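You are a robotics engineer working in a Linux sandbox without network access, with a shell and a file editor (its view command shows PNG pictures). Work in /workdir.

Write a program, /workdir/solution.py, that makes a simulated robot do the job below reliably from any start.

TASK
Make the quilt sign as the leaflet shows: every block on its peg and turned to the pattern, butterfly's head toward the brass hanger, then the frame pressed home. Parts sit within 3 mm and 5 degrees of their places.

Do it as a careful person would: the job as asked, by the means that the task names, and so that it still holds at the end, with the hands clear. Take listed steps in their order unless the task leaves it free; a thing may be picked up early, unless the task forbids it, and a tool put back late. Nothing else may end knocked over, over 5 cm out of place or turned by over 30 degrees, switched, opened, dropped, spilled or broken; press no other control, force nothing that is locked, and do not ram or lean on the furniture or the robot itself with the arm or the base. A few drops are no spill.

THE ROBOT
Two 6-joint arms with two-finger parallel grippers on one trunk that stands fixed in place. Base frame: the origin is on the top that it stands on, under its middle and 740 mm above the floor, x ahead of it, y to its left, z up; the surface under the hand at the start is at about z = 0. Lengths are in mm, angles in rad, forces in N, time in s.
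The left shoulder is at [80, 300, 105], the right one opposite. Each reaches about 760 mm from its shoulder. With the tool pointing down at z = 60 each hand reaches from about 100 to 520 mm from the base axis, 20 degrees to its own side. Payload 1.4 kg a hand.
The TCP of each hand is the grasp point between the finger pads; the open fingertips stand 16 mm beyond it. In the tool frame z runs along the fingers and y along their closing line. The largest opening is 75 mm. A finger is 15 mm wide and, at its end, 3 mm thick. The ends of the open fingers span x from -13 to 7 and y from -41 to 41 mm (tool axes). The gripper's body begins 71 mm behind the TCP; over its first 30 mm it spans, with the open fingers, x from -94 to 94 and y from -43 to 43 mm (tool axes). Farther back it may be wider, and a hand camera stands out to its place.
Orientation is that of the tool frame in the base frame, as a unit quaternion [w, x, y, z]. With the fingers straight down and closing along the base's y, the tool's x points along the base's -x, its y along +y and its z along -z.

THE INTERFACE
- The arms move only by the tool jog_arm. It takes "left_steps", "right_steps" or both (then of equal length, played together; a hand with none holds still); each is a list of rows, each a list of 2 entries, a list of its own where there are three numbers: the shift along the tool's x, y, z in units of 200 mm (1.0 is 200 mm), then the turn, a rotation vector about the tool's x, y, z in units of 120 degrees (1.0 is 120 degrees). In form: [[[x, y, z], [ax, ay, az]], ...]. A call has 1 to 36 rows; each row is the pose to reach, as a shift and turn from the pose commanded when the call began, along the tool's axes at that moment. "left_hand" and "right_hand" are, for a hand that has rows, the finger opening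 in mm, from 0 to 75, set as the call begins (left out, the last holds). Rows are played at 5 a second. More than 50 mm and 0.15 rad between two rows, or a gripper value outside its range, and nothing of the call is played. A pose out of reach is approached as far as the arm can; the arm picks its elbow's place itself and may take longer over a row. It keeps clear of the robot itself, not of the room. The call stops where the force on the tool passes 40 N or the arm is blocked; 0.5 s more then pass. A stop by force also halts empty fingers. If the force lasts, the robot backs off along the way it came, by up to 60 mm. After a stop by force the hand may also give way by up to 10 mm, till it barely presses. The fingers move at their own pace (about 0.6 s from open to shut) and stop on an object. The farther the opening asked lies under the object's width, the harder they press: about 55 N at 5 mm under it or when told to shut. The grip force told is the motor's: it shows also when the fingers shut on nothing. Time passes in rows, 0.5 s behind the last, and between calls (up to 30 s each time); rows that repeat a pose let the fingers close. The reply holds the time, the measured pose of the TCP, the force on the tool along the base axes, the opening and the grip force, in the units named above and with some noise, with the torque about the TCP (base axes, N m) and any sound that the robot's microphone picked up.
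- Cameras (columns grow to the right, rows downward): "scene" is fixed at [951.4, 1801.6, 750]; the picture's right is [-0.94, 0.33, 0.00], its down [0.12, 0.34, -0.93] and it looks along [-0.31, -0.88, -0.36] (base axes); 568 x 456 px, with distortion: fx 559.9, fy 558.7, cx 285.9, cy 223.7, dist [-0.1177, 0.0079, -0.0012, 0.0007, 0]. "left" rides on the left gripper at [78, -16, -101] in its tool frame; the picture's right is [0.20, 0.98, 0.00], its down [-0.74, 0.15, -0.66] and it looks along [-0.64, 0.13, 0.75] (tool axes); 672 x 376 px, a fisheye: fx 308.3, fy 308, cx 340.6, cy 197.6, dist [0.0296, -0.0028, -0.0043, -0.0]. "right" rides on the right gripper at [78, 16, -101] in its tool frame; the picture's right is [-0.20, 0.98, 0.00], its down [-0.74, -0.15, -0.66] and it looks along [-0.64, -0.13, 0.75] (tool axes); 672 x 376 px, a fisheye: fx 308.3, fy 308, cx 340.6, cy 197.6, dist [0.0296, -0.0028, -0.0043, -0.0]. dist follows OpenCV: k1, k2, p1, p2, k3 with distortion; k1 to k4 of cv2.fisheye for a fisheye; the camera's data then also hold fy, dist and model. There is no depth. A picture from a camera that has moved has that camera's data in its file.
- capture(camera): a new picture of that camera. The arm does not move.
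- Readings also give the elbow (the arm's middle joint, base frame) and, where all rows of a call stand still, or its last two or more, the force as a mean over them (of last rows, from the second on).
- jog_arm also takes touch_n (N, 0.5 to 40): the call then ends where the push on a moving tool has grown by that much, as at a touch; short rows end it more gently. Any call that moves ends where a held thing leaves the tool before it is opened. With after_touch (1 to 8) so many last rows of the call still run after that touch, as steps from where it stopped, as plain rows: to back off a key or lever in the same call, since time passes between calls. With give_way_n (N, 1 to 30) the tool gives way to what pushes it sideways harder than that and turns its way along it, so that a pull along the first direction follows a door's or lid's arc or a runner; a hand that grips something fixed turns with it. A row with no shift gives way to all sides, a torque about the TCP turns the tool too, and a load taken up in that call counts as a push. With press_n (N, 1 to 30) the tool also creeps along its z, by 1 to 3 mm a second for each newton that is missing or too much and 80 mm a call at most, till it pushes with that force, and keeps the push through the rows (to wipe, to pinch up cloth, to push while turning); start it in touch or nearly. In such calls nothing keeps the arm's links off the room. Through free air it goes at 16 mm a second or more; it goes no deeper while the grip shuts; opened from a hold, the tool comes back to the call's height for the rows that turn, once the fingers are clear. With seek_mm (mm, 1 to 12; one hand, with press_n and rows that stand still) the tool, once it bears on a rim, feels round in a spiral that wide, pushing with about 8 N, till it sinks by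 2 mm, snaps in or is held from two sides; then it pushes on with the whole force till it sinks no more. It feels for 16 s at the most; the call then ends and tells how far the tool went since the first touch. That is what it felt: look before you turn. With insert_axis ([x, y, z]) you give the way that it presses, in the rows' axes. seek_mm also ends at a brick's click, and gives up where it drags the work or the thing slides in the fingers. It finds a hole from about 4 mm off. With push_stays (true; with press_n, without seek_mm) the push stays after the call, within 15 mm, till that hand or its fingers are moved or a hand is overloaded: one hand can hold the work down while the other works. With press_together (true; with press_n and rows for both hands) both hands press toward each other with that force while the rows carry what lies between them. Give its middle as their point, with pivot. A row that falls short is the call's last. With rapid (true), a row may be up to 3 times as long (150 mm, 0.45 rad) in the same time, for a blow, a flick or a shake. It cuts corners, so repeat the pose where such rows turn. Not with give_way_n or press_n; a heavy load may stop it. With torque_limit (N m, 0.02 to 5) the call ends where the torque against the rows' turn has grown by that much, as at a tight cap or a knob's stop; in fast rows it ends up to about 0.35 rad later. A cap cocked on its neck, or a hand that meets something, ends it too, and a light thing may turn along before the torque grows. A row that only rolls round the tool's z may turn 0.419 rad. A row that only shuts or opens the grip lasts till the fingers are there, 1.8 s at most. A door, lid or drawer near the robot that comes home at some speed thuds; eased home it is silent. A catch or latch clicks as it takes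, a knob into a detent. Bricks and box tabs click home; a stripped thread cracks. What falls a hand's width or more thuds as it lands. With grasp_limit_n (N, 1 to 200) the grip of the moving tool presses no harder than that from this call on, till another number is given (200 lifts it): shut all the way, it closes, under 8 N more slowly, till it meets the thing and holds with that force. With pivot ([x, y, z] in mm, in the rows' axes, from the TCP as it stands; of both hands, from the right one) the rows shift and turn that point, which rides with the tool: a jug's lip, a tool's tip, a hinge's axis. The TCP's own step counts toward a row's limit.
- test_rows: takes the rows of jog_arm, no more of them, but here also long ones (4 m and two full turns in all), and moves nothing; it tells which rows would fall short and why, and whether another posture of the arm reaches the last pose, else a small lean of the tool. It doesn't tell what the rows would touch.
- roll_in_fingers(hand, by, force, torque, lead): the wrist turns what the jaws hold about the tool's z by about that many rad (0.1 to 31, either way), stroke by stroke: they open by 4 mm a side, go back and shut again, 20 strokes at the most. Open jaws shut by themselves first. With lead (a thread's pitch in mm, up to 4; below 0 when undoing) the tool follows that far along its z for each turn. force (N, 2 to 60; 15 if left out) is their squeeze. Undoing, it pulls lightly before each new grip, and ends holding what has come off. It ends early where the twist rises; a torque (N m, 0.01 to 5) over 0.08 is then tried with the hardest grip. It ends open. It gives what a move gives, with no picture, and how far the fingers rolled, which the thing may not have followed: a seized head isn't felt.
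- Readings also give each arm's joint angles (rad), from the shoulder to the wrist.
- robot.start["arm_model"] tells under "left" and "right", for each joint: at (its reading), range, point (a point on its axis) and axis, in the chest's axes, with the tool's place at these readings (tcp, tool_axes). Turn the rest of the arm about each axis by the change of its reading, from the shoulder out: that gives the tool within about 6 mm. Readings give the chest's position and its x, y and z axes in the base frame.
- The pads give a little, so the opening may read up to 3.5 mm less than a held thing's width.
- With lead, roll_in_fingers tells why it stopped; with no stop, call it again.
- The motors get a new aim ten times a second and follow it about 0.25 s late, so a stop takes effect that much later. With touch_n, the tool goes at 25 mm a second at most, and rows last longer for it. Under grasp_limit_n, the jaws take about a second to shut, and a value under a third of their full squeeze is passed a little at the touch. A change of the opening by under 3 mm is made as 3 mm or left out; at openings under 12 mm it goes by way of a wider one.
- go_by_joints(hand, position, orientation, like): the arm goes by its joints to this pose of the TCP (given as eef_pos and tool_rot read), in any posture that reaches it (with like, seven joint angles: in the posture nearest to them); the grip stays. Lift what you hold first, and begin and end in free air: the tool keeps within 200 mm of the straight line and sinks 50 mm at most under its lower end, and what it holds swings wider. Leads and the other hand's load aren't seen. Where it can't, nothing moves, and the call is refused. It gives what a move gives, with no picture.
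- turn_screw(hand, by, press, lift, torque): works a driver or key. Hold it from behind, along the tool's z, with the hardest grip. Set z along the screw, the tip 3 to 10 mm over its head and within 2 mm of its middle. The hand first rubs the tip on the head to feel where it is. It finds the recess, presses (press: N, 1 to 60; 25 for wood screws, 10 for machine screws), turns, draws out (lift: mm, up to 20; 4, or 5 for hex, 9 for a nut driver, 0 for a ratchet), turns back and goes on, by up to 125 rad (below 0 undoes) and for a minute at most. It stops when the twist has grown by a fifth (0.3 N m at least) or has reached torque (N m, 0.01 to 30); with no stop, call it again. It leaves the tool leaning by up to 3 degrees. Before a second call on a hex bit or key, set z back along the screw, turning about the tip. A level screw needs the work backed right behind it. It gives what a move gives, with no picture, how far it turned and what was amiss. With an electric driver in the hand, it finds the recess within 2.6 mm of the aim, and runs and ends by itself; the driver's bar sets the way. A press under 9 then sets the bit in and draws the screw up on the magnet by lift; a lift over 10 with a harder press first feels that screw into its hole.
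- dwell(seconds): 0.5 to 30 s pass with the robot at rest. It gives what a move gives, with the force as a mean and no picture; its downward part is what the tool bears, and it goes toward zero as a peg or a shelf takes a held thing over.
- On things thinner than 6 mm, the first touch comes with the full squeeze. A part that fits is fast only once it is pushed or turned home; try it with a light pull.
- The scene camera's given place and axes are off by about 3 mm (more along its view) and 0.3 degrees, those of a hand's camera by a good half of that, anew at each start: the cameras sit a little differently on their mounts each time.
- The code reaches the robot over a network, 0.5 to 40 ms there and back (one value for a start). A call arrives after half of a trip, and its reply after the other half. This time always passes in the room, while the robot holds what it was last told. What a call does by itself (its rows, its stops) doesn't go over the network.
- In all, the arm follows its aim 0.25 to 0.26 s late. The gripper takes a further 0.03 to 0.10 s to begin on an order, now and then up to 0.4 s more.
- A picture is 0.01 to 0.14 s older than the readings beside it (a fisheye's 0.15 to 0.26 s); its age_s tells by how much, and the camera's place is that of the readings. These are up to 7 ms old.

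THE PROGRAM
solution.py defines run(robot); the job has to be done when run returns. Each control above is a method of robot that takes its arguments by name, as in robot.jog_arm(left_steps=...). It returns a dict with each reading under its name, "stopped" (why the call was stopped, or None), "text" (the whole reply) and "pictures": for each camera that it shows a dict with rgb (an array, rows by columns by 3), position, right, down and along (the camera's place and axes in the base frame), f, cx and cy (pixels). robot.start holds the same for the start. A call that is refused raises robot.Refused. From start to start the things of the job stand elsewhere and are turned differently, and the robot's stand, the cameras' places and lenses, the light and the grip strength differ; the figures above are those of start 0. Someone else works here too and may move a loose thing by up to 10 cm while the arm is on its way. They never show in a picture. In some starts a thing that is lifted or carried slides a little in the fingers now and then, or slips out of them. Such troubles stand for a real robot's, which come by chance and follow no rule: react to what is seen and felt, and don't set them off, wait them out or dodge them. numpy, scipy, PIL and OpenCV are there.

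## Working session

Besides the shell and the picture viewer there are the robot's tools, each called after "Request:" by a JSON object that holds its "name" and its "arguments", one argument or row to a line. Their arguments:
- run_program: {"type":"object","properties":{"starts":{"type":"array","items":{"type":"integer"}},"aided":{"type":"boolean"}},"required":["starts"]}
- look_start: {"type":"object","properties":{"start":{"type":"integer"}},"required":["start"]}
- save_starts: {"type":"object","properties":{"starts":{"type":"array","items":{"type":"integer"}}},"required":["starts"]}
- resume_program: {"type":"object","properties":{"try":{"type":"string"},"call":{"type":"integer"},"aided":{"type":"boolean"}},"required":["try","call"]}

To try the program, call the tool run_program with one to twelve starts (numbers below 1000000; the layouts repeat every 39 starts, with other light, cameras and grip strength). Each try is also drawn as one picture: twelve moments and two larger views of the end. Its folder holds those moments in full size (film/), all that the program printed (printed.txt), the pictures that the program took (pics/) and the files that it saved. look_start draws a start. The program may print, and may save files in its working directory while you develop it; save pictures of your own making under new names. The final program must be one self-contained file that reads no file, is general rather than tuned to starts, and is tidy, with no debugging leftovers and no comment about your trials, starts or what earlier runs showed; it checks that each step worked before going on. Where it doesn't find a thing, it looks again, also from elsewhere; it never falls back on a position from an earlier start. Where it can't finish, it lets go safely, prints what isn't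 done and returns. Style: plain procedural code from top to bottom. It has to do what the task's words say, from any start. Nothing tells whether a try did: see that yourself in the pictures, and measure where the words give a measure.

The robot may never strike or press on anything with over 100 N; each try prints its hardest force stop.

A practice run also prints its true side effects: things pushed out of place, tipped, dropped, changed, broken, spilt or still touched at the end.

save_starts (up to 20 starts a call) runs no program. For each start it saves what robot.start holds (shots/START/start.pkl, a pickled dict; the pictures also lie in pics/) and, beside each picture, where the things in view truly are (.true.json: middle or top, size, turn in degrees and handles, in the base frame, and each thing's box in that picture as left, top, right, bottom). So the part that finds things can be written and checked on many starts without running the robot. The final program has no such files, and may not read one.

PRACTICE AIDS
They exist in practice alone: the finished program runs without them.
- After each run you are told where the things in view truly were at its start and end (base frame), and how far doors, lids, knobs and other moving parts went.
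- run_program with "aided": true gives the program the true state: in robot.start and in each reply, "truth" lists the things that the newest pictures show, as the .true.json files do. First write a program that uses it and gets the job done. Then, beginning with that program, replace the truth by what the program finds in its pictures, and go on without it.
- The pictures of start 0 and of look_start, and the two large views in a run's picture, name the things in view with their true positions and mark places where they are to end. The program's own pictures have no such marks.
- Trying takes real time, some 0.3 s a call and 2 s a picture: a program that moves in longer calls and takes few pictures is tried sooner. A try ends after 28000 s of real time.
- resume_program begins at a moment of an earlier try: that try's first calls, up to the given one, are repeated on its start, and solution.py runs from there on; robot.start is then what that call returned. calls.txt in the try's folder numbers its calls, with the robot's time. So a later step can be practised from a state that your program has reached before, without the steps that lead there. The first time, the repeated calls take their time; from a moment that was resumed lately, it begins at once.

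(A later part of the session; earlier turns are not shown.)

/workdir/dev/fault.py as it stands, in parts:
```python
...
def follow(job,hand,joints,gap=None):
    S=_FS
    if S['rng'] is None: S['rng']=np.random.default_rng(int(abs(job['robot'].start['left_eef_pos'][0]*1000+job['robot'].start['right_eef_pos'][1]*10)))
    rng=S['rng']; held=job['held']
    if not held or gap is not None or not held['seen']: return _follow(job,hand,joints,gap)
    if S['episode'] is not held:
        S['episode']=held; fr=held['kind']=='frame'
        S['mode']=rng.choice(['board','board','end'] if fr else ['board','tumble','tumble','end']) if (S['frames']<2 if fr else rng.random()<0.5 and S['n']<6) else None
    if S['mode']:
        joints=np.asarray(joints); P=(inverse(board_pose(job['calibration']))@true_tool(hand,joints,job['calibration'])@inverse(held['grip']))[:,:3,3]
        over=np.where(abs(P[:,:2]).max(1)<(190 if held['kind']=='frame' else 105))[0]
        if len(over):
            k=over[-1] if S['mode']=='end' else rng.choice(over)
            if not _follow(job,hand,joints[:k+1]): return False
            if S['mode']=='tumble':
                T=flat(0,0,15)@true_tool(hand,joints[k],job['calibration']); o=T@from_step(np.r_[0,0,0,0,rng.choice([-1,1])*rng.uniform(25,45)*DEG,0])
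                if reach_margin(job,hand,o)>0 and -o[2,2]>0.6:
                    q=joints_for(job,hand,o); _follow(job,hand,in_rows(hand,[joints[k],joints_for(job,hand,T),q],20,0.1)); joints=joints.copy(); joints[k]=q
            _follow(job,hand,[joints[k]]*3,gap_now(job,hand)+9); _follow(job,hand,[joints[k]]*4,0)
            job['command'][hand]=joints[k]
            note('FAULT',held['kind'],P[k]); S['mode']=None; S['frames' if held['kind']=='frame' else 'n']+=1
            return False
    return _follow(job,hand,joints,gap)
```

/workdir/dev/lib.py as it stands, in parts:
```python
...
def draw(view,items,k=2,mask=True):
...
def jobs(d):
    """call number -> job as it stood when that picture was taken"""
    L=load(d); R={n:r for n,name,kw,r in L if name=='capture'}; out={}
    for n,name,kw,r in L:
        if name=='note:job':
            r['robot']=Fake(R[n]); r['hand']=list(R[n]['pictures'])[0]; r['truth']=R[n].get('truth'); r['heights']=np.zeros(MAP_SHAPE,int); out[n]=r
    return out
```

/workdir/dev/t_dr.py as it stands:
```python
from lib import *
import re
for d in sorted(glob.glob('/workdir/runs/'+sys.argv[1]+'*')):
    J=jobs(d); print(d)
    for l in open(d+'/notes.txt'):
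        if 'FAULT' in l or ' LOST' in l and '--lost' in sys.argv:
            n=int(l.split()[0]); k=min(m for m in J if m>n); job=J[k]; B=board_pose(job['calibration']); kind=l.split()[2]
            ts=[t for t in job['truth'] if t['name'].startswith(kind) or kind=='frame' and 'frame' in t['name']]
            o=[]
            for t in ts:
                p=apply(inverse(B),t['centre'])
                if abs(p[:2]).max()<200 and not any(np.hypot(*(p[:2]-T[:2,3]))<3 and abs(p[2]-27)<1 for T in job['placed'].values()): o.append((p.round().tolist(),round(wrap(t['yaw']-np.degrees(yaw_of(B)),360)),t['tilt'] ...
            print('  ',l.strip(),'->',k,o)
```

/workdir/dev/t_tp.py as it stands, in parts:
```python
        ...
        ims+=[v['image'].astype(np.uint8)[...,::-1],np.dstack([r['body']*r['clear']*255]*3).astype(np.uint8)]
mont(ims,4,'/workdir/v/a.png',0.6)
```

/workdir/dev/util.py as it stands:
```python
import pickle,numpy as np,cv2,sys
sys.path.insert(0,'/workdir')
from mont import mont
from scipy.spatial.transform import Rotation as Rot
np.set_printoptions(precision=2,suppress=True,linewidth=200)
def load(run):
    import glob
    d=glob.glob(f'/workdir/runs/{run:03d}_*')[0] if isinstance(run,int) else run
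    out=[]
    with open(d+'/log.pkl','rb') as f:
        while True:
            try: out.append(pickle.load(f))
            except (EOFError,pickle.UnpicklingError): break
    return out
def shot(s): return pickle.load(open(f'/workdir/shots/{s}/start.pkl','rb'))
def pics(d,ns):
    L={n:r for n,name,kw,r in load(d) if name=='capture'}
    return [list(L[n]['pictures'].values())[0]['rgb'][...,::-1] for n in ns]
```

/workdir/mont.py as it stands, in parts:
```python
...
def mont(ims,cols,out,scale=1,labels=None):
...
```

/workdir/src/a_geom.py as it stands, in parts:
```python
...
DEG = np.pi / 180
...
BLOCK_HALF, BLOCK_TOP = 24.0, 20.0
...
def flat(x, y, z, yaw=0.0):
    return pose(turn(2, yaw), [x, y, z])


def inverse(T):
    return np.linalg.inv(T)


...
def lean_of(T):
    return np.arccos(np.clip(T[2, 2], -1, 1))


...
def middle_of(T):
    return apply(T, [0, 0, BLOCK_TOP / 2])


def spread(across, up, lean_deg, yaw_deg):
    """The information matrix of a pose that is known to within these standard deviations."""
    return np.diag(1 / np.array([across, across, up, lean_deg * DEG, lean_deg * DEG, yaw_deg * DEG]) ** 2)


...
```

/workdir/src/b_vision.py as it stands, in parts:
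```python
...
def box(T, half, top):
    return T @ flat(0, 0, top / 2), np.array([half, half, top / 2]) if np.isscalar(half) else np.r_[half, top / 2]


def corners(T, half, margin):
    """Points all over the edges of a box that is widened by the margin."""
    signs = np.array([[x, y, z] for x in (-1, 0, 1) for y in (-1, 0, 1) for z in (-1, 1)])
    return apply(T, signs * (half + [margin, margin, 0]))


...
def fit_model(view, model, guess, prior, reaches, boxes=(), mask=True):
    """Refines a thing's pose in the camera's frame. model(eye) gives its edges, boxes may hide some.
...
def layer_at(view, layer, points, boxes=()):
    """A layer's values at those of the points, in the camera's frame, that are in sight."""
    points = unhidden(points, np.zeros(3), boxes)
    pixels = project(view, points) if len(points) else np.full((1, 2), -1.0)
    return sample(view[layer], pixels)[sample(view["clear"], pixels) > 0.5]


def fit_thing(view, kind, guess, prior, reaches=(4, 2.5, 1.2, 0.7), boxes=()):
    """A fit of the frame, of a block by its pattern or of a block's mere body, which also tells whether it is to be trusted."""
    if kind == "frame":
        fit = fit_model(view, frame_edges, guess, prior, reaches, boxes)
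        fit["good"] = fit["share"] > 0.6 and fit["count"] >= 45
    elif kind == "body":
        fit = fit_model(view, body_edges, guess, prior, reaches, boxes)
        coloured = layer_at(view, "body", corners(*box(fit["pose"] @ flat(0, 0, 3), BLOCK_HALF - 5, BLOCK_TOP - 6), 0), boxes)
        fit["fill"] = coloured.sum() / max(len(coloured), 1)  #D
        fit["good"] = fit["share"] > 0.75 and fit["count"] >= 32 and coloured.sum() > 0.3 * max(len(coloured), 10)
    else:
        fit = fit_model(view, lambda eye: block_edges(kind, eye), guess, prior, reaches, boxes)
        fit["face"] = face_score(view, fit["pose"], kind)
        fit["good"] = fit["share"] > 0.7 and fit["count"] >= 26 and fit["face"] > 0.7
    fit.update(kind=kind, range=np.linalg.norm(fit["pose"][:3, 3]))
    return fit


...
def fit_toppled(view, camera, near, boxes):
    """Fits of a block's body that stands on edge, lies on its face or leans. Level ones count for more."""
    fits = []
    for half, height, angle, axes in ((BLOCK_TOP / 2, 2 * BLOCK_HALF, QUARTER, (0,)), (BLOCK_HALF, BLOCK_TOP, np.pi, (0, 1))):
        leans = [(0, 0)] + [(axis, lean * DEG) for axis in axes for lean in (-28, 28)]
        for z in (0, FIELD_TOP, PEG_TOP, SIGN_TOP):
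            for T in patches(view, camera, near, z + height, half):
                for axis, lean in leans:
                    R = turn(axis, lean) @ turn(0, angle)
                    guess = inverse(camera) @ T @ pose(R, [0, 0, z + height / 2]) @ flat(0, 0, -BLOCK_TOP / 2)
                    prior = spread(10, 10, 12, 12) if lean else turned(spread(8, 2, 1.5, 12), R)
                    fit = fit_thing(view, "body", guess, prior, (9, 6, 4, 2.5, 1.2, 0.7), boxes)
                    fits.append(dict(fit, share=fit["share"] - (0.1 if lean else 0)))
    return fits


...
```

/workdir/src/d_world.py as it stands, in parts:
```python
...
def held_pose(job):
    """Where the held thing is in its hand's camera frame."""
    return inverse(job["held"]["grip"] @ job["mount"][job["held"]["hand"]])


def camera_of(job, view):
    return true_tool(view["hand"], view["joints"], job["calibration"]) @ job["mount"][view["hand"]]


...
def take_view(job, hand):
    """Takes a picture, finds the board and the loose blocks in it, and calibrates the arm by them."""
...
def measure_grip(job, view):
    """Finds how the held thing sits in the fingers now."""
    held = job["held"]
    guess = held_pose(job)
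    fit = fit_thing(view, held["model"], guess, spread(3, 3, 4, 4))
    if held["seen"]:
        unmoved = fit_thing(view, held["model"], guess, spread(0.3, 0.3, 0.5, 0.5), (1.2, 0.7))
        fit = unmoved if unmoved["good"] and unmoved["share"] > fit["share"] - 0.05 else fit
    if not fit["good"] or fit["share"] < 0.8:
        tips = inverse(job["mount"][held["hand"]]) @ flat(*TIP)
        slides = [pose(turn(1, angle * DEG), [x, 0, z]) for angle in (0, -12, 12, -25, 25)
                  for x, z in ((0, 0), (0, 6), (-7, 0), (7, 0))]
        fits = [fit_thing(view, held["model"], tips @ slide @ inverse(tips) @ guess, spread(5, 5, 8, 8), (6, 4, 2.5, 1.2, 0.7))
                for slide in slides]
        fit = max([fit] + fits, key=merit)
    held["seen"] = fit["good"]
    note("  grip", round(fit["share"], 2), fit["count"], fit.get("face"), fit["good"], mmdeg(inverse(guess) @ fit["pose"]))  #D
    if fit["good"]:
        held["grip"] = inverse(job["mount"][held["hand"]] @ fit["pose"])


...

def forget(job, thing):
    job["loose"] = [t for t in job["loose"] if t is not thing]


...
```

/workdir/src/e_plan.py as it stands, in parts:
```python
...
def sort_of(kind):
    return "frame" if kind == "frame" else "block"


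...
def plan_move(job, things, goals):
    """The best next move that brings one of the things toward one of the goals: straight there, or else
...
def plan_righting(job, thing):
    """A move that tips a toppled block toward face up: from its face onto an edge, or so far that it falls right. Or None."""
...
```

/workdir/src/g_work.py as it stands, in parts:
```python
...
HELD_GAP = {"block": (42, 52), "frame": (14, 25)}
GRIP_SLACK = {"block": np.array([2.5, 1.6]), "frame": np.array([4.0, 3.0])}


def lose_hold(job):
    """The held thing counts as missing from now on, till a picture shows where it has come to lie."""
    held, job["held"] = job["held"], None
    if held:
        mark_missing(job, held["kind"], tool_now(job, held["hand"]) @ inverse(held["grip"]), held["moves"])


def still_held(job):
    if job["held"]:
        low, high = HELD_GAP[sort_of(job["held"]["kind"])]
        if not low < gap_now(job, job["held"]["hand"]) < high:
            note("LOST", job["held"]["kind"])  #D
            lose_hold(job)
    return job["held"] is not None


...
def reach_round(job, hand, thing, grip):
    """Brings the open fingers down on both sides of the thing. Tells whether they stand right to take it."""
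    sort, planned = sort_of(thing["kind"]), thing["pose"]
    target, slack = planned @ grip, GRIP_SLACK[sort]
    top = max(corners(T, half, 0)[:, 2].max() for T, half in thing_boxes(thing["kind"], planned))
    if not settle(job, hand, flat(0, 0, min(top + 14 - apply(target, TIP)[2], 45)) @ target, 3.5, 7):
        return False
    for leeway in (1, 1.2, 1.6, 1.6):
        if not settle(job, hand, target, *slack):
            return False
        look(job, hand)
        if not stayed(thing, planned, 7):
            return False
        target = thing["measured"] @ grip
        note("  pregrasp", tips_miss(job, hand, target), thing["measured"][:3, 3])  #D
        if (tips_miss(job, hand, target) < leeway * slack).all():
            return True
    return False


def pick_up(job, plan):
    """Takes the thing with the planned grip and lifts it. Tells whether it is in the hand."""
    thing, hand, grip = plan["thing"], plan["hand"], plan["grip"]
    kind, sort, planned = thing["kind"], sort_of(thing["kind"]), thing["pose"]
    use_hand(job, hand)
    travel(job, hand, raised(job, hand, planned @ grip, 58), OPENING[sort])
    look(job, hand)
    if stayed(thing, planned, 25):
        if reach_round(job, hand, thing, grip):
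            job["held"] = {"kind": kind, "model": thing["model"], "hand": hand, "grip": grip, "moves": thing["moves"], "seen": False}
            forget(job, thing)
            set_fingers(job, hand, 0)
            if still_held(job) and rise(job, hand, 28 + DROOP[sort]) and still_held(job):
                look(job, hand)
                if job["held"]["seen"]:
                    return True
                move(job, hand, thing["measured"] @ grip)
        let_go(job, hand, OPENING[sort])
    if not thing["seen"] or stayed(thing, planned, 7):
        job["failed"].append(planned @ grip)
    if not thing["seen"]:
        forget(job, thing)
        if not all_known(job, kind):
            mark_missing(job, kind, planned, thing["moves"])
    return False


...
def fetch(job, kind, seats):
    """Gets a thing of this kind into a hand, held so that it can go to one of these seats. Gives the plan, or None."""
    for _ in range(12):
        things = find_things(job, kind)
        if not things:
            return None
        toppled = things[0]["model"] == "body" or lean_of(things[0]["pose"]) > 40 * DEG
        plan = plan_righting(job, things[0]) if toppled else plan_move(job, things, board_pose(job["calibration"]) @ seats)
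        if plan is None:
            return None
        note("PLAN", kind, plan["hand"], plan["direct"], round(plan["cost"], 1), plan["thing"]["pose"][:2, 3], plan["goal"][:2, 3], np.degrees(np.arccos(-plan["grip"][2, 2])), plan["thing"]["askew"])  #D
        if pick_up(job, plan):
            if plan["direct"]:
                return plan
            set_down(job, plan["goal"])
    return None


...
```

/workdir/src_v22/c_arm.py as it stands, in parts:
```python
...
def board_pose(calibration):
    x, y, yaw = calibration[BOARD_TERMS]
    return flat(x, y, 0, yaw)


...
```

Request:
{"name": "run_program", "arguments": {
  "starts": [42,60,74,65],
  "aided": true
}}

```text
start 42: the program ran to its end; ended at 1590 s after 794 calls; force stops 0; side effects: none; picture: runs/023_start42/film.png
truly, at the start (base frame, mm): blue quilt block middle [467.0, 422.0, 10.0], turned 36.0 degrees; red quilt block middle [486.0, 559.0, 10.0], turned -34.0 degrees; green quilt block middle [292.0, 385.0, 10.0], turned 131.0 degrees; red quilt block middle [213.0, 98.0, 10.0], turned 26.0 degrees; butterfly block middle [327.0, 465.0, 10.0], turned 10.0 degrees; red quilt block middle [308.0, -50.0, 10.0], turned 172.0 degrees; green quilt block middle [238.0, -97.0, 10.0], turned 151.0 degrees; red quilt block middle [513.0, 273.0, 10.0], turned -9.0 degrees; blue quilt block middle [636.0, 285.0, 10.0], turned -116.0 degrees; quilt sign frame middle [537.0, -21.0, 17.0], turned 36.0 degrees; red enamel paint can middle [375.0, -276.0, 37.0], turned -136.0 degrees; blue enamel paint can middle [293.0, -329.0, 37.0], turned -148.0 degrees; quilt sign board middle [368.0, 197.0, 14.0], turned -135.0 degrees; green enamel paint can middle [244.0, -414.0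, 37.0], turned -119.0 degrees; clay pot middle [368.0, -622.0, 55.0], turned 45.0 degrees; daisy spinner leaflet middle [814.0, -248.0, 133.0], turned 45.0 degrees
truly, at the end (base frame, mm): blue quilt block middle [426.0, 209.0, 27.0], turned -44.0 degrees; red quilt block middle [323.0, 243.0, 27.0], turned -135.0 degrees; green quilt block middle [358.0, 139.0, 27.0], turned -135.0 degrees; red quilt block middle [323.0, 174.0, 27.0], turned -45.0 degrees; butterfly block middle [357.0, 209.0, 27.0], turned -135.0 degrees; red quilt block middle [392.0, 243.0, 27.0], turned 135.0 degrees; green quilt block middle [357.0, 277.0, 27.0], turned 45.0 degrees; red quilt block middle [392.0, 174.0, 27.0], turned 45.0 degrees; blue quilt block middle [288.0, 208.0, 27.0], turned 135.0 degrees; quilt sign frame middle [357.0, 209.0, 30.0], turned -135.0 degrees; green enamel paint can middle [244.0, -414.0, 37.0], turned -119.0 degrees; blue enamel paint can middle [293.0, -329.0, 37.0], turned -148.0 degrees; red enamel paint can middle [375.0, -276.0, 37.0], turned -136.0 degrees; clay pot middle [368.0, -622.0, 55.0], turned 45.0 degrees; quilt sign board middle [369.0, 197.0, 14.0], turned -135.0 degrees
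The quilt sign is made.

start 60: the program ran to its end; ended at 1138 s after 579 calls; force stops 0; side effects: none; picture: runs/023_start60/film.png
truly, at the start (base frame, mm): blue quilt block middle [458.0, 262.0, 10.0], turned 63.0 degrees; red quilt block middle [592.0, 307.0, 10.0], turned 59.0 degrees; green quilt block middle [285.0, 393.0, 10.0], turned -36.0 degrees; red quilt block middle [188.0, -123.0, 10.0], turned 81.0 degrees; butterfly block middle [451.0, 445.0, 10.0], turned -76.0 degrees; red quilt block middle [268.0, -212.0, 10.0], turned 98.0 degrees; green quilt block middle [121.0, 112.0, 10.0], turned 50.0 degrees; red quilt block middle [548.0, 235.0, 10.0], turned 159.0 degrees; blue quilt block middle [218.0, -14.0, 10.0], turned -177.0 degrees; quilt sign frame middle [487.0, -17.0, 17.0], turned -146.0 degrees; red enamel paint can middle [304.0, -346.0, 37.0], turned -136.0 degrees; quilt sign board middle [298.0, 127.0, 14.0], turned -135.0 degrees; blue enamel paint can middle [223.0, -400.0, 37.0], turned -148.0 degrees; green enamel paint can middle [173.0, -484.0, 37.0], turned -119.0 degrees; daisy spinner leaflet middle [743.0, -319.0, 133.0], turned 45.0 degrees; clay pot middle [297.0, -693.0, 55.0], turned 45.0 degrees
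truly, at the end (base frame, mm): blue quilt block middle [356.0, 138.0, 27.0], turned -47.0 degrees; red quilt block middle [252.0, 172.0, 27.0], turned -135.0 degrees; green quilt block middle [287.0, 207.0, 27.0], turned 45.0 degrees; red quilt block middle [321.0, 103.0, 27.0], turned 44.0 degrees; butterfly block middle [287.0, 138.0, 27.0], turned -135.0 degrees; red quilt block middle [252.0, 103.0, 27.0], turned -47.0 degrees; green quilt block middle [287.0, 69.0, 27.0], turned -135.0 degrees; red quilt block middle [321.0, 173.0, 27.0], turned 134.0 degrees; blue quilt block middle [218.0, 138.0, 27.0], turned 135.0 degrees; quilt sign frame middle [287.0, 138.0, 30.0], turned 45.0 degrees; blue enamel paint can middle [223.0, -400.0, 37.0], turned -148.0 degrees; red enamel paint can middle [304.0, -346.0, 37.0], turned -136.0 degrees; green enamel paint can middle [173.0, -484.0, 37.0], turned -119.0 degrees; clay pot middle [297.0, -693.0, 55.0], turned 45.0 degrees; quilt sign board middle [298.0, 127.0, 14.0], turned -135.0 degrees
The quilt sign is made.

start 74: the program ran to its end; ended at 420 s after 233 calls; force stops 0; side effects: none; picture: runs/023_start74/film.png
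truly, at the start (base frame, mm): blue quilt block middle [326.0, 352.0, 10.0], turned -163.0 degrees; red quilt block middle [228.0, 321.0, 10.0], turned 156.0 degrees; green quilt block middle [539.0, 394.0, 10.0], turned -163.0 degrees; red quilt block middle [202.0, -47.0, 10.0], turned 15.0 degrees; butterfly block middle [377.0, 438.0, 10.0], turned 93.0 degrees; red quilt block middle [250.0, -113.0, 10.0], turned -18.0 degrees; green quilt block middle [168.0, 39.0, 10.0], turned 106.0 degrees; red quilt block middle [568.0, 190.0, 10.0], turned 89.0 degrees; blue quilt block middle [428.0, 311.0, 10.0], turned -40.0 degrees; quilt sign frame middle [465.0, -89.0, 17.0], turned -157.0 degrees; red enamel paint can middle [304.0, -346.0, 37.0], turned -136.0 degrees; quilt sign board middle [298.0, 127.0, 14.0], turned -135.0 degrees; blue enamel paint can middle [223.0, -400.0, 37.0], turned -148.0 degrees; green enamel paint can middle [173.0, -484.0, 37.0], turned -119.0 degrees; daisy spinner leaflet middle [743.0, -319.0, 133.0], turned 45.0 degrees; quilt sign leaflet middle [781.0, 143.0, 133.0], turned -140.0 degrees
truly, at the end (base frame, mm): blue quilt block middle [455.0, 250.0, 24.0], turned -91.0 degrees; red quilt block middle [228.0, 321.0, 10.0], turned 156.0 degrees; green quilt block middle [539.0, 394.0, 10.0], turned -163.0 degrees; red quilt block middle [202.0, -47.0, 10.0], turned 15.0 degrees; butterfly block middle [377.0, 438.0, 10.0], turned 93.0 degrees; red quilt block middle [250.0, -113.0, 10.0], turned -18.0 degrees; green quilt block middle [168.0, 39.0, 10.0], turned 106.0 degrees; red quilt block middle [568.0, 190.0, 10.0], turned 89.0 degrees; blue quilt block middle [498.0, 100.0, 10.0], turned -29.0 degrees; quilt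 sign frame middle [465.0, -89.0, 17.0], turned -157.0 degrees; blue enamel paint can middle [223.0, -400.0, 37.0], turned -148.0 degrees; red enamel paint can middle [304.0, -346.0, 37.0], turned -136.0 degrees; green enamel paint can middle [173.0, -484.0, 37.0], turned -119.0 degrees; clay pot middle [297.0, -693.0, 55.0], turned 45.0 degrees; quilt sign board middle [298.0, 126.0, 14.0], turned -135.0 degrees
Not done: the blue block of row 1, column 1 and all steps after it.

start 65: the program ran to its end; ended at 1050 s after 507 calls; force stops 0; side effects: none; picture: runs/023_start65/film.png
truly, at the start (base frame, mm): blue quilt block middle [129.0, 121.0, 10.0], turned 28.0 degrees; red quilt block middle [222.0, 120.0, 10.0], turned -138.0 degrees; green quilt block middle [350.0, 42.0, 10.0], turned -165.0 degrees; red quilt block middle [531.0, -296.0, 10.0], turned -98.0 degrees; butterfly block middle [434.0, 62.0, 10.0], turned -61.0 degrees; red quilt block middle [340.0, -254.0, 10.0], turned 55.0 degrees; green quilt block middle [335.0, -335.0, 10.0], turned -19.0 degrees; red quilt block middle [152.0, 15.0, 10.0], turned -126.0 degrees; blue quilt block middle [432.0, 154.0, 10.0], turned -76.0 degrees; quilt sign frame middle [575.0, -86.0, 17.0], turned -93.0 degrees; quilt sign leaflet middle [633.0, 267.0, 133.0], turned -90.0 degrees; quilt sign board middle [321.0, -100.0, 14.0], turned -90.0 degrees; red enamel paint can middle [660.0, -430.0, 37.0], turned -91.0 degrees; blue enamel paint can middle [640.0, -525.0, 37.0], turned -103.0 degrees; green enamel paint can middle [665.0, -620.0, 37.0], turned -74.0 degrees
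truly, at the end (base frame, mm): blue quilt block middle [354.0, -51.0, 27.0], turned 0.0 degrees; red quilt block middle [222.0, 120.0, 10.0], turned -138.0 degrees; green quilt block middle [146.0, -52.0, 10.0], turned 96.0 degrees; red quilt block middle [305.0, -150.0, 27.0], turned -1.0 degrees; butterfly block middle [305.0, -101.0, 27.0], turned -90.0 degrees; red quilt block middle [354.0, -100.0, 27.0], turned 90.0 degrees; green quilt block middle [354.0, -149.0, 27.0], turned -90.0 degrees; red quilt block middle [304.0, -51.0, 27.0], turned -180.0 degrees; blue quilt block middle [432.0, 154.0, 10.0], turned -76.0 degrees; quilt sign frame middle [575.0, -86.0, 17.0], turned -93.0 degrees; quilt sign board middle [320.0, -101.0, 14.0], turned -90.0 degrees
Not done: the green block of row 3, column 1 and all steps after it.
```

```bash
cd /workdir/dev && python3 dig.py 023 | cut -c1-900; python3 t_dr.py 023 | cut -c1-200
```

```text
== 023_start42

28 (-1,1) |28 bl l0 c1 471,423: p f47  FAULT@43 LOST@44 f72  M48+ |48 bl l10>~ c6 459,255: p f47  f72  |67 bl l0 c1 478,375: p f47 aL3 f57 k
88 (0,1) |88 re l0 c1 213,96: p f47  FAULT@101 LOST@102 f72  M106+ |106 re r145>~ c32 284,74: p f47  GRIP?121  f72  M127- M130- M133+ |133 re l70>~ c6 177,-4: p f47  f72  |154 re l0 c1 517,275: p f47  FAULT@169 LOST@170 f72  M174+ |174 re l130>~ c28 367,191: p f47  GRIP?184  f72  M189+ |189 re l140>~ c29 368,191:  f72  |199 re l115>~ c30 368,192:  M205+ |205 re l130>~ c31 365,192: p f47  f72  M224- M227- M230+ |230 re r70>~ c7 186,128: p f47  GRIP?242  f72  M247+ |247 re l80>~ c7 188,123: p f47  GRIP?259  f72  M264+ |264 re l70>~ c7 185,125:  M270- M273+ |273 re l80>~ c8 185,124: p f47  GRIP?286  f72  |292 re l0 c1 178,128: p f47 aL8 f57 k
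313 (1,1) |313 gr l0 c1 238,-97:  |319 gr l0 c1 292,386: p f47  FAULT@333 LOST@334 f72  M338- M341+ |341 gr l0>~ c6 315,324: p f47  f72  |360 gr l0 c1 200,99: p f47 aL1 f57 k
381 (-1,0) |381 re l0 c1 310,-50: p f47 aL4 f57 k
402 (0,0) |402 bu l0 c1 328,465: p f47 aL6 f57 k
423 (1,0) |423 re l0 c1 168,-6: p f47  FAULT@436 LOST@437 f72  M441- M444+ |444 re r135>~ c29 204,120:  f72  |456 re r140>~ c30 204,123:  f72  |466 re l145>~ c30 206,122: p f47  f72  M487- M490- M493+ |493 re r70>~ c6 179,103:  f72  |506 re r80>~ c7 181,105:  M512+ |512 re l75>~ c7 181,104: p f47  f72  |533 re l0 c1 173,94: p f47 aL7 f57 k
554 (-1,-1) |554 gr r0> c6 171,-130: p f47  f72  |575 gr l0 c1 250,24: p f47  FAULT@590 LOST@591 f72  M595+ |595 gr l0>~ c13 374,312: pp f47  f72  |616 gr l0 c1 277,400: p f47 aL8 f57 k
637 (0,-1) |637 re l0 c3 487,560: pp f47 aL2 f57 k
662 (1,-1) |662 bl l30> c8 636,285: pp f47  f72  |686 bl l0 c1 525,326: pp f47 aL7 f57 k
710 allkkkkkkkkkk
716 frame |716 fr l0 c3 534,-22: p f22  FAULT@729 LOST@730 f44  M734+ |734 fr l0~ c0 353,200: p f22  FAULT@747 LOST@748 f44  M752+ |752 fr l0~ c7 350,215: p f22 aL6 f36  fr0.92 PRESS@775 snap@785 fr0.97
== 023_start60

28 (-1,1) |28 bl l0 c1 458,260: p f47  FAULT@43 LOST@44 f72  M48+ |48 bl l0>~ c5 372,181: p f47  f72  |67 bl l0 c1 426,276: p f47  FAULT@81 LOST@82 f72  M86+ |86 bl l0>~ c13 393,192: pp f47  f72  |107 bl l0 c1 425,274: p f47 aL2 f57 k
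128 (0,1) |128 re l0 c1 185,-128: p f47  FAULT@142 LOST@143 f72  M147+ |147 re r10>~ c6 331,24: p f47  f72  |168 re l0 c1 326,-101: ppp f47 aL7 f57 k
196 (1,1) |196 gr l0 c1 120,110: p f47  FAULT@210 LOST@211 f72  M215- M218+ |218 gr l0>~ c6 284,145: pp f47  f72  |239 gr l0 c1 424,275: p f47 aL6 f57 k
260 (-1,0) |260 re l20> c6 553,235: p f47  f72  SWING@278 |280 re l0 c1 451,249: pp f47 aL2 f57 k
303 (0,0) |303 bu l0 c1 452,446: p f47  FAULT@316 LOST@317 f72  M321+ |321 bu l0>~ c6 303,148: p f47  FAULT@334 LOST@335 f72  M339+ |339 bu l0>~ c14 343,174: p f47  f72  |358 bu l0 c1 424,274: p f47 aL8 f57 k
379 (1,0) |379 re r10 c5 277,-218: p f47 aL7 f57 k
403 (-1,-1) |403 gr l0 c1 283,392: p f47 aL7 f57 k
426 (0,-1) |426 re l30> c7 596,308: p f47  f72  |446 re l0 c1 502,274: p f47 aL6 f57 k
469 (1,-1) |469 bl l0 c1 218,-14: pp f47 aL5 f57 k
494 allkkkkkkkkkk
500 frame |500 fr l0 c1 489,-16: p f22  FAULT@513 LOST@514 f44  M518+ |518 fr l0~ c0 293,132: p f22  FAULT@531 LOST@532 f44  M536+ |536 fr l0~ c0 282,131: p f22 aaL8 f36  fr0.86 PRESS@560 snap@570 fr0.9
== 023_start65

28 (-1,1) |28 bl r0 c1 128,119:  SWING@30p f47 aL2 f57 k
50 (0,1) |50 re r0 c1 342,-258: pp f47 aL6 f57 k
73 (1,1) |73 gr r0 c1 336,-337: p f47  FAULT@86 LOST@87 f72  M91+k
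92 (-1,0) |92 re r0 c1 152,14: pp f47  FAULT@107 LOST@108 f72  M112+k
113 (0,0) |113 bu l10 c4 434,63: p f47 aL8 f57 k
136 (1,0) |136 re r0 c1 533,-295: p f47  FAULT@153 LOST@154 f72  M158+ |158 re r135>~ c28 360,-275: pppp f71  |182 re r140>~ c30 356,-272:  f72  |192 re r140>~ c29 357,-274:  f72  |202 re r145>~ c29 360,-274: p f48  f72  M221+ |221 re r75>~ c6 374,-296: p f47  f72  |240 re r0 c1 376,-301: p f47  FAULT@253 LOST@254 f72  M258+ |258 re r0~ c20 280,-202: p f47  FAULT@271 LOST@272 f72  M276+ |276 re r0~ c20 286,-215: p f47 aL7 f57 k
297 (-1,-1) |297 gr r0 c1 352,43: pp f47  FAULT@313 LOST@314 f72  M318- M321+ |321 gr l140>~ c30 147,-52:  f72  |333 gr l135>~ c32 148,-53:  f72  |343 gr l145>~ c32 148,-53: pppp f72  M370+ |370 gr r140>~ c33 148,-52:  f72  |382 gr l145>~ c34 148,-50: pppp f72  |408 gr l135>~ c36 146,-50:  SWING@410 f72  |419 gr r140>~ c36 149,-53:  f72  |431 gr l145>~ c37 148,-50: pppp f72  |457 gr l140>~ c38 147,-50: p f72  |471 gr l140>~ c38 149,-50:  f72  |481 gr r140>~ c38 149,-50:  f72  |493 gr l135>~ c38 148,-50:  f72 
== 023_start74

28 (-1,1) |28 bl l0 c1 428,309: pp f47  FAULT@46 LOST@47 f72  M51+ |51 bl l20>~ c3 411,84: pp f47  GRIP?67  f72  |73 bl l0 c1 324,350: p f47  FAULT@87 LOST@88 f72  M92+ |92 bl l145>~ c29 462,248: p f47  GRIP?105  f72  M111- M114- M117- M120+ |120 bl l90>~ c7 448,252:  f72  |130 bl l90>~ c10 446,249:  f72  |141 bl l90>~ c13 446,250:  f72  |151 bl l90>~ c16 446,249:  f72  |161 bl l90>~ c19 446,249:  f72  |171 bl l90>~ c22 445,249:  f72  |181 bl l90>~ c25 446,248:  f72  |191 bl l90>~ c28 446,249:  f72  |201 bl l90>~ c31 446,250:  f72  |211 bl l90>~ c34 446,249:  f72  |221 bl l90>~ c37 446,249:  f72 
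/workdir/runs/023_start42
   43 FAULT blue [-75.6 38.8 57.6] -> 48 [([-109.0, 38.0, 19.0], 67, 17)]
   101 FAULT red [64.7 40.7 55.3] -> 106 [([145.0, 44.0, 10.0], 34, 180), ([-159.0, 65.0, 10.0], 129, 0)]
   169 FAULT red [2.5 49. 59. ] -> 174 [([4.0, 15.0, 35.0], 177, 159)]
   333 FAULT green [-24.6 -72. 53.8] -> 338 [([-52.0, -114.0, 17.0], -84, 18)]
   436 FAULT red [70.3 6.7 58. ] -> 441 [([170.0, -45.0, 10.0], -13, 180)]
   590 FAULT green [-39.1 -43.4 67.9] -> 595 [([-86.0, -59.0, 24.0], -159, 12)]
   729 FAULT frame [0. -0.1 73.7] -> 734 [([12.0, 8.0, 53.0], -90, 11)]
   747 FAULT frame [2.5 -15.9 79.9] -> 752 [([2.0, -10.0, 54.0], -34, 0)]
/workdir/runs/023_start60
   43 FAULT blue [-55.6 48.5 58.4] -> 48 [([-97.0, 30.0, 22.0], 69, 13), ([154.0, 57.0, 10.0], -42, 0)]
   81 FAULT blue [-65.8 45.9 56.2] -> 86 [([-119.0, 37.0, 17.0], 104, 15), ([155.0, 57.0, 10.0], -42, 0)]
   142 FAULT red [57.9 79.3 55.7] -> 147 [([49.0, 112.0, 18.0], -137, 14)]
   210 FAULT green [51.5 49. 59. ] -> 215 [([-181.0, -181.0, 10.0], 99, 0), ([-5.0, -10.0, 35.0], 58, 20)]
   316 FAULT butterfly [-17.7 5.1 58.4] -> 321 [([-20.0, 3.0, 47.0], 5, 0)]
   334 FAULT butterfly [-71.4 13.2 64.2] -> 339 [([-66.0, 14.0, 47.0], -12, 0)]
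   513 FAULT frame [-4.1 8.5 83.3] -> 518 [([-2.0, 13.0, 46.0], 87, 9)]
   531 FAULT frame [0. 0. 73.7] -> 536 [([8.0, 5.0, 53.0], 91, 11)]
/workdir/runs/023_start65
   86 FAULT green [51.5 49. 59. ] -> 91 [([-142.0, 46.0, 10.0], -75, 0), ([49.0, 49.0, 27.0], 0, 0)]
   107 FAULT red [-49. -2.5 59. ] -> 112 [([-49.0, 1.0, 27.0], -90, 0)]
   153 FAULT red [52.4 11.6 58.5] -> 158 [([173.0, 50.0, 10.0], 172, 180)]
   253 FAULT red [51.5 -2.5 59. ] -> 258 [([102.0, -26.0, 20.0], 133, 17)]
   271 FAULT red [71. -12.4 54.5] -> 276 [([117.0, -20.0, 17.0], 107, 13)]
   313 FAULT green [-49. -51.5 59. ] -> 318 [([-49.0, -160.0, 10.0], -174, 180)]
/workdir/runs/023_start74
   46 FAULT blue [-49. 49. 59.] -> 51 [([-180.0, -125.0, 10.0], -28, 0), ([-49.0, 121.0, 16.0], 107, 13)]
   87 FAULT blue [-90.9 -18.2 55. ] -> 92 [([-200.0, 41.0, 10.0], -83, 180), ([-123.0, 175.0, 10.0], 106, 0)]
```

```bash
cd /workdir/dev && cat > t_bd.py <<'EOF'
from lib import *
ims=[]
for a in sys.argv[1:]:
    d,ns=a.split(':'); J=jobs('/workdir/runs/'+d); lo,hi=map(int,ns.split('-'))
    for n in [n for n in J if lo<=n<=hi]:
        job=J[n]; h=job['hand']; held=job['held'] and dict(job['held'])
        G=held_pose(job) if held else None
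        v=take_view(job,h); cam=camera_of(job,v)
        ts=[t for t in job['loose'] if t['model']=='body']
        if held: f=fit_thing(v,'body',G,spread(3,3,4,4)); T=cam@G
        elif ts: T=ts[0]['pose']; G=inverse(cam)@T; f=fit_thing(v,'body',G,spread(6,5,4,4),(8,5,2.5,1.2,0.7))
        else: continue
        t=min([t for t in job['truth'] if 'block' in t['name']],key=lambda t:np.linalg.norm(middle_of(T)-t['centre']))
        print(d,n,'held' if held else '',f"sh{f['share']:.2f} c{f['count']}/{f['sight']} fill{f['fill']:.2f}",f['good'],(middle_of(T)-t['centre']).round(),(middle_of(cam@f['pose'])-t['centre']).round(),round(np.degrees(lean_of(cam@f['pose']))),t['tilt'])
        im=draw(v,[(f['pose'],body_edges)],2,False); cv2.putText(im,str(n),(330,30),0,1,(0,0,255),2); ims.append(im[:520,300:1040])
mont(ims[:16],4,'/workdir/v/a.png',0.52)
EOF
python3 t_bd.py 023_start74:100-140 023_start65:322-345 023_start42:115-122 023_start42:238-243
```

```text
023_start74 102 held sh1.00 c24/24 fill1.00 False [ 1. -0.  0.] [ 1. -1.  1.] 179 179
023_start74 105 held sh0.73 c27/37 fill0.00 False [-0. -0.  2.] [-0.  0.  2.] 98 110
023_start74 123  sh0.98 c52/53 fill0.53 True [ 3.  2. -1.] [ 1. -0. -0.] 90 90
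023_start74 126  sh0.96 c51/53 fill0.17 False [ 1. -0. -0.] [ 2. -1. -0.] 90 90
023_start74 130  sh0.98 c52/53 fill0.50 True [ 1. -0. -0.] [ 1. -1. -1.] 90 90
023_start74 133  sh0.96 c51/53 fill0.50 True [ 1. -1. -1.] [ 1. -2. -0.] 90 90
023_start74 137  sh0.93 c48/52 fill0.17 False [ 1. -2. -0.] [ 2. -0. -0.] 90 90
023_start65 326  sh0.93 c43/53 fill0.75 True [1. 0. 0.] [ 1. -1. -1.] 180 180
023_start65 329  sh0.93 c48/52 fill0.22 False [ 1. -1. -1.] [ 3. -2.  0.] 180 180
023_start65 333  sh0.95 c44/53 fill0.72 True [ 1. -1. -1.] [ 2. -1. -1.] 179 180
023_start65 336  sh0.95 c44/53 fill0.72 True [ 2. -1. -1.] [ 3. -1. -0.] 180 180
023_start65 339  sh0.83 c39/49 fill0.23 False [ 3. -1. -0.] [4. 8. 1.] 177 180
023_start65 343  sh0.95 c44/53 fill0.78 True [ 3. -1. -0.] [ 2. -1. -1.] 179 180
023_start42 118 held sh1.00 c24/24 fill1.00 False [-1.  1.  0.] [-1.  1. -0.] 179 179
023_start42 121 held sh0.58 c21/32 fill0.06 False [-1. -0.  3.] [-1. -3.  4.] 95 111
023_start42 238  sh0.96 c51/53 fill0.50 True [ 2.  1. -1.] [ 0.  1. -0.] 89 90
023_start42 242 held sh0.81 c25/34 fill0.47 False [ 0.  2. -2.] [ 0.  1. -1.] 87 89
```

View /workdir/v/a.png

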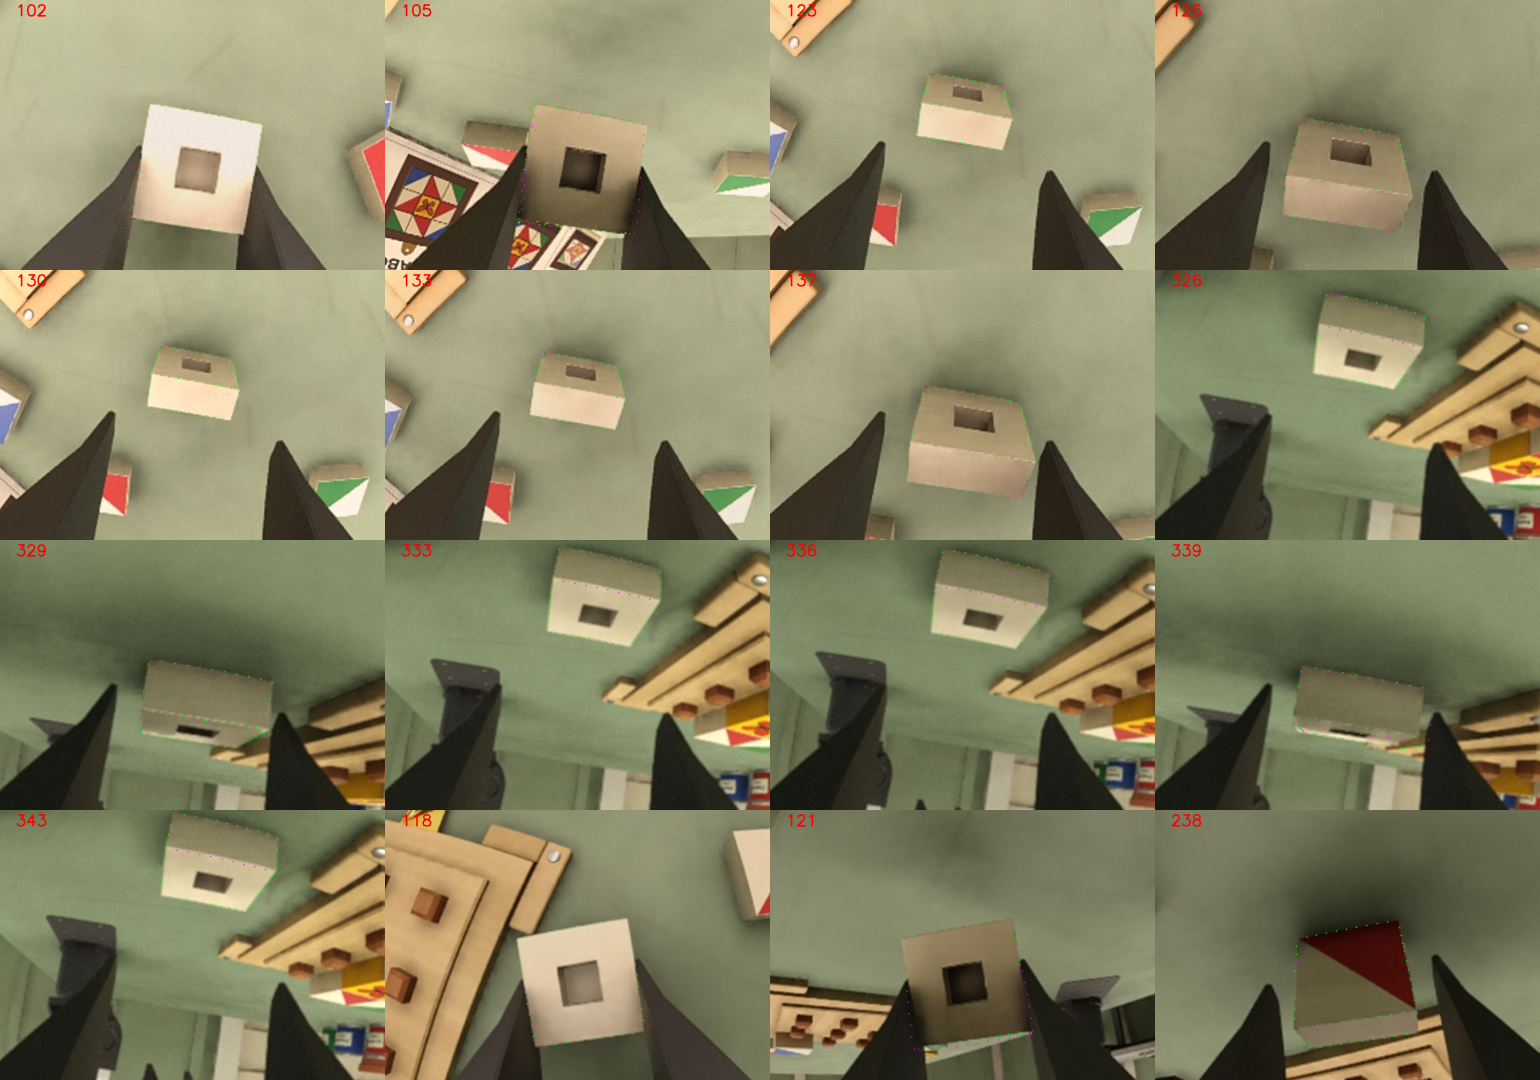

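```bash
cd /workdir && python3 - <<'EOF'
def sub(f, a, b, n=1):
    s=open(f).read(); assert s.count(a)>=1, (f,a); assert n is None or s.count(a)==n,(f,a,s.count(a)); open(f,'w').write(s.replace(a,b))
V='src/b_vision.py'
s=open(V).read()
i=s.index('        coloured = layer_at(view, "body"'); j=s.index('    else:\n        fit = fit_model(view, lambda eye: block_edges')
s=s[:i]+'''        fit["good"] = fit["share"] > 0.72 and fit["count"] >= 20
'''+s[j:]
open(V,'w').write(s)
sub(V,'''                    fits.append(dict(fit, share=fit["share"] - (0.1 if lean else 0)))
''','''                    coloured = layer_at(view, "body", corners(*box(fit["pose"] @ flat(0, 0, 3), BLOCK_HALF - 5, BLOCK_TOP - 6), 0), boxes)
                    if fit["count"] >= 32 and coloured.sum() > 0.3 * max(len(coloured), 10):
                        fits.append(dict(fit, share=fit["share"] - (0.13 if lean else 0.03)))
''')
G='src/g_work.py'
sub(G,'''GRIP_SLACK = {"block": np.array([2.5, 1.6]), "frame": np.array([4.0, 3.0])}
''','')
sub(G,'''    target, slack = planned @ grip, GRIP_SLACK[sort]
''','''    target, slack = planned @ grip, np.array([4.0, 3.0] if thing["kind"] == "frame" or thing["askew"] else [2.5, 1.6])
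''')
sub(G,'''    sort, planned = sort_of(thing["kind"]), thing["pose"]
    target''','''    planned = thing["pose"]
    target''')
EOF
sed -i "s/ fill{f\['fill'\]:.2f}//" dev/t_bd.py; cd dev; python3 t_bd.py 023_start74:100-140 023_start65:322-400 023_start42:115-122 023_start42:180-205 023_start42:238-290 023_start42:444-466| cut -c1-110 | awk '{print}' | grep -v True
```

```text
023_start42 121 held sh0.58 c21/32 False [-1. -0.  3.] [-1. -3.  4.] 95 111
023_start42 184 held sh0.62 c20/29 False [ 2. -1. -1.] [-3.  3.  3.] 159 158
023_start42 202  sh0.66 c41/66 False [ 1. -1. -1.] [-3. -1.  3.] 162 158
```

```bash
cd /workdir && python3 - <<'EOF'
def sub(f, a, b, n=1):
    s=open(f).read(); assert s.count(a)>=1, (f,a); assert n is None or s.count(a)==n,(f,a,s.count(a)); open(f,'w').write(s.replace(a,b))
W='src/d_world.py'
sub(W,'held["model"]','held["kind"]',3)
sub(W,'''    if job["held"]:
        measure_grip(job, view)
        view["hiding"]''','''    if job["held"]:
        if not job["held"]["toppled"]:
            measure_grip(job, view)
        view["hiding"]''')
sub(W,'''def forget(job''','''def is_toppled(thing):
    return thing["model"] == "body" or lean_of(thing["pose"]) > 40 * DEG


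def forget(job''')
G='src/g_work.py'
sub(G,'''{"kind": kind, "model": thing["model"], "hand": hand, "grip": grip, "moves": thing["moves"], "seen": False}''','''{"kind": kind, "hand": hand, "grip": grip, "moves": thing["moves"], "toppled": is_toppled(thing), "seen": False}''')
sub(G,'''                if job["held"]["seen"]:
''','''                if job["held"]["seen"] or job["held"]["toppled"]:
''')
sub(G,'''        toppled = things[0]["model"] == "body" or lean_of(things[0]["pose"]) > 40 * DEG
        plan = plan_righting(job, things[0]) if toppled else plan_move(job, things, board_pose(job["calibration"]) @ seats)
''','''        goals = board_pose(job["calibration"]) @ seats
        plan = plan_righting(job, things[0]) if is_toppled(things[0]) else plan_move(job, things, goals)
''')
F='dev/fault.py'
sub(F,'''    if S['mode']:
        joints''','''        if held['kind']=='butterfly' and S.get('bf',0)<3: S['mode']='tumble'; S['bf']=S.get('bf',0)+1
    if S['mode']:
        joints''')
EOF
./build.sh dev/logwrap.py dev/debug.py dev/fault.py
```

```text
(no output)
```

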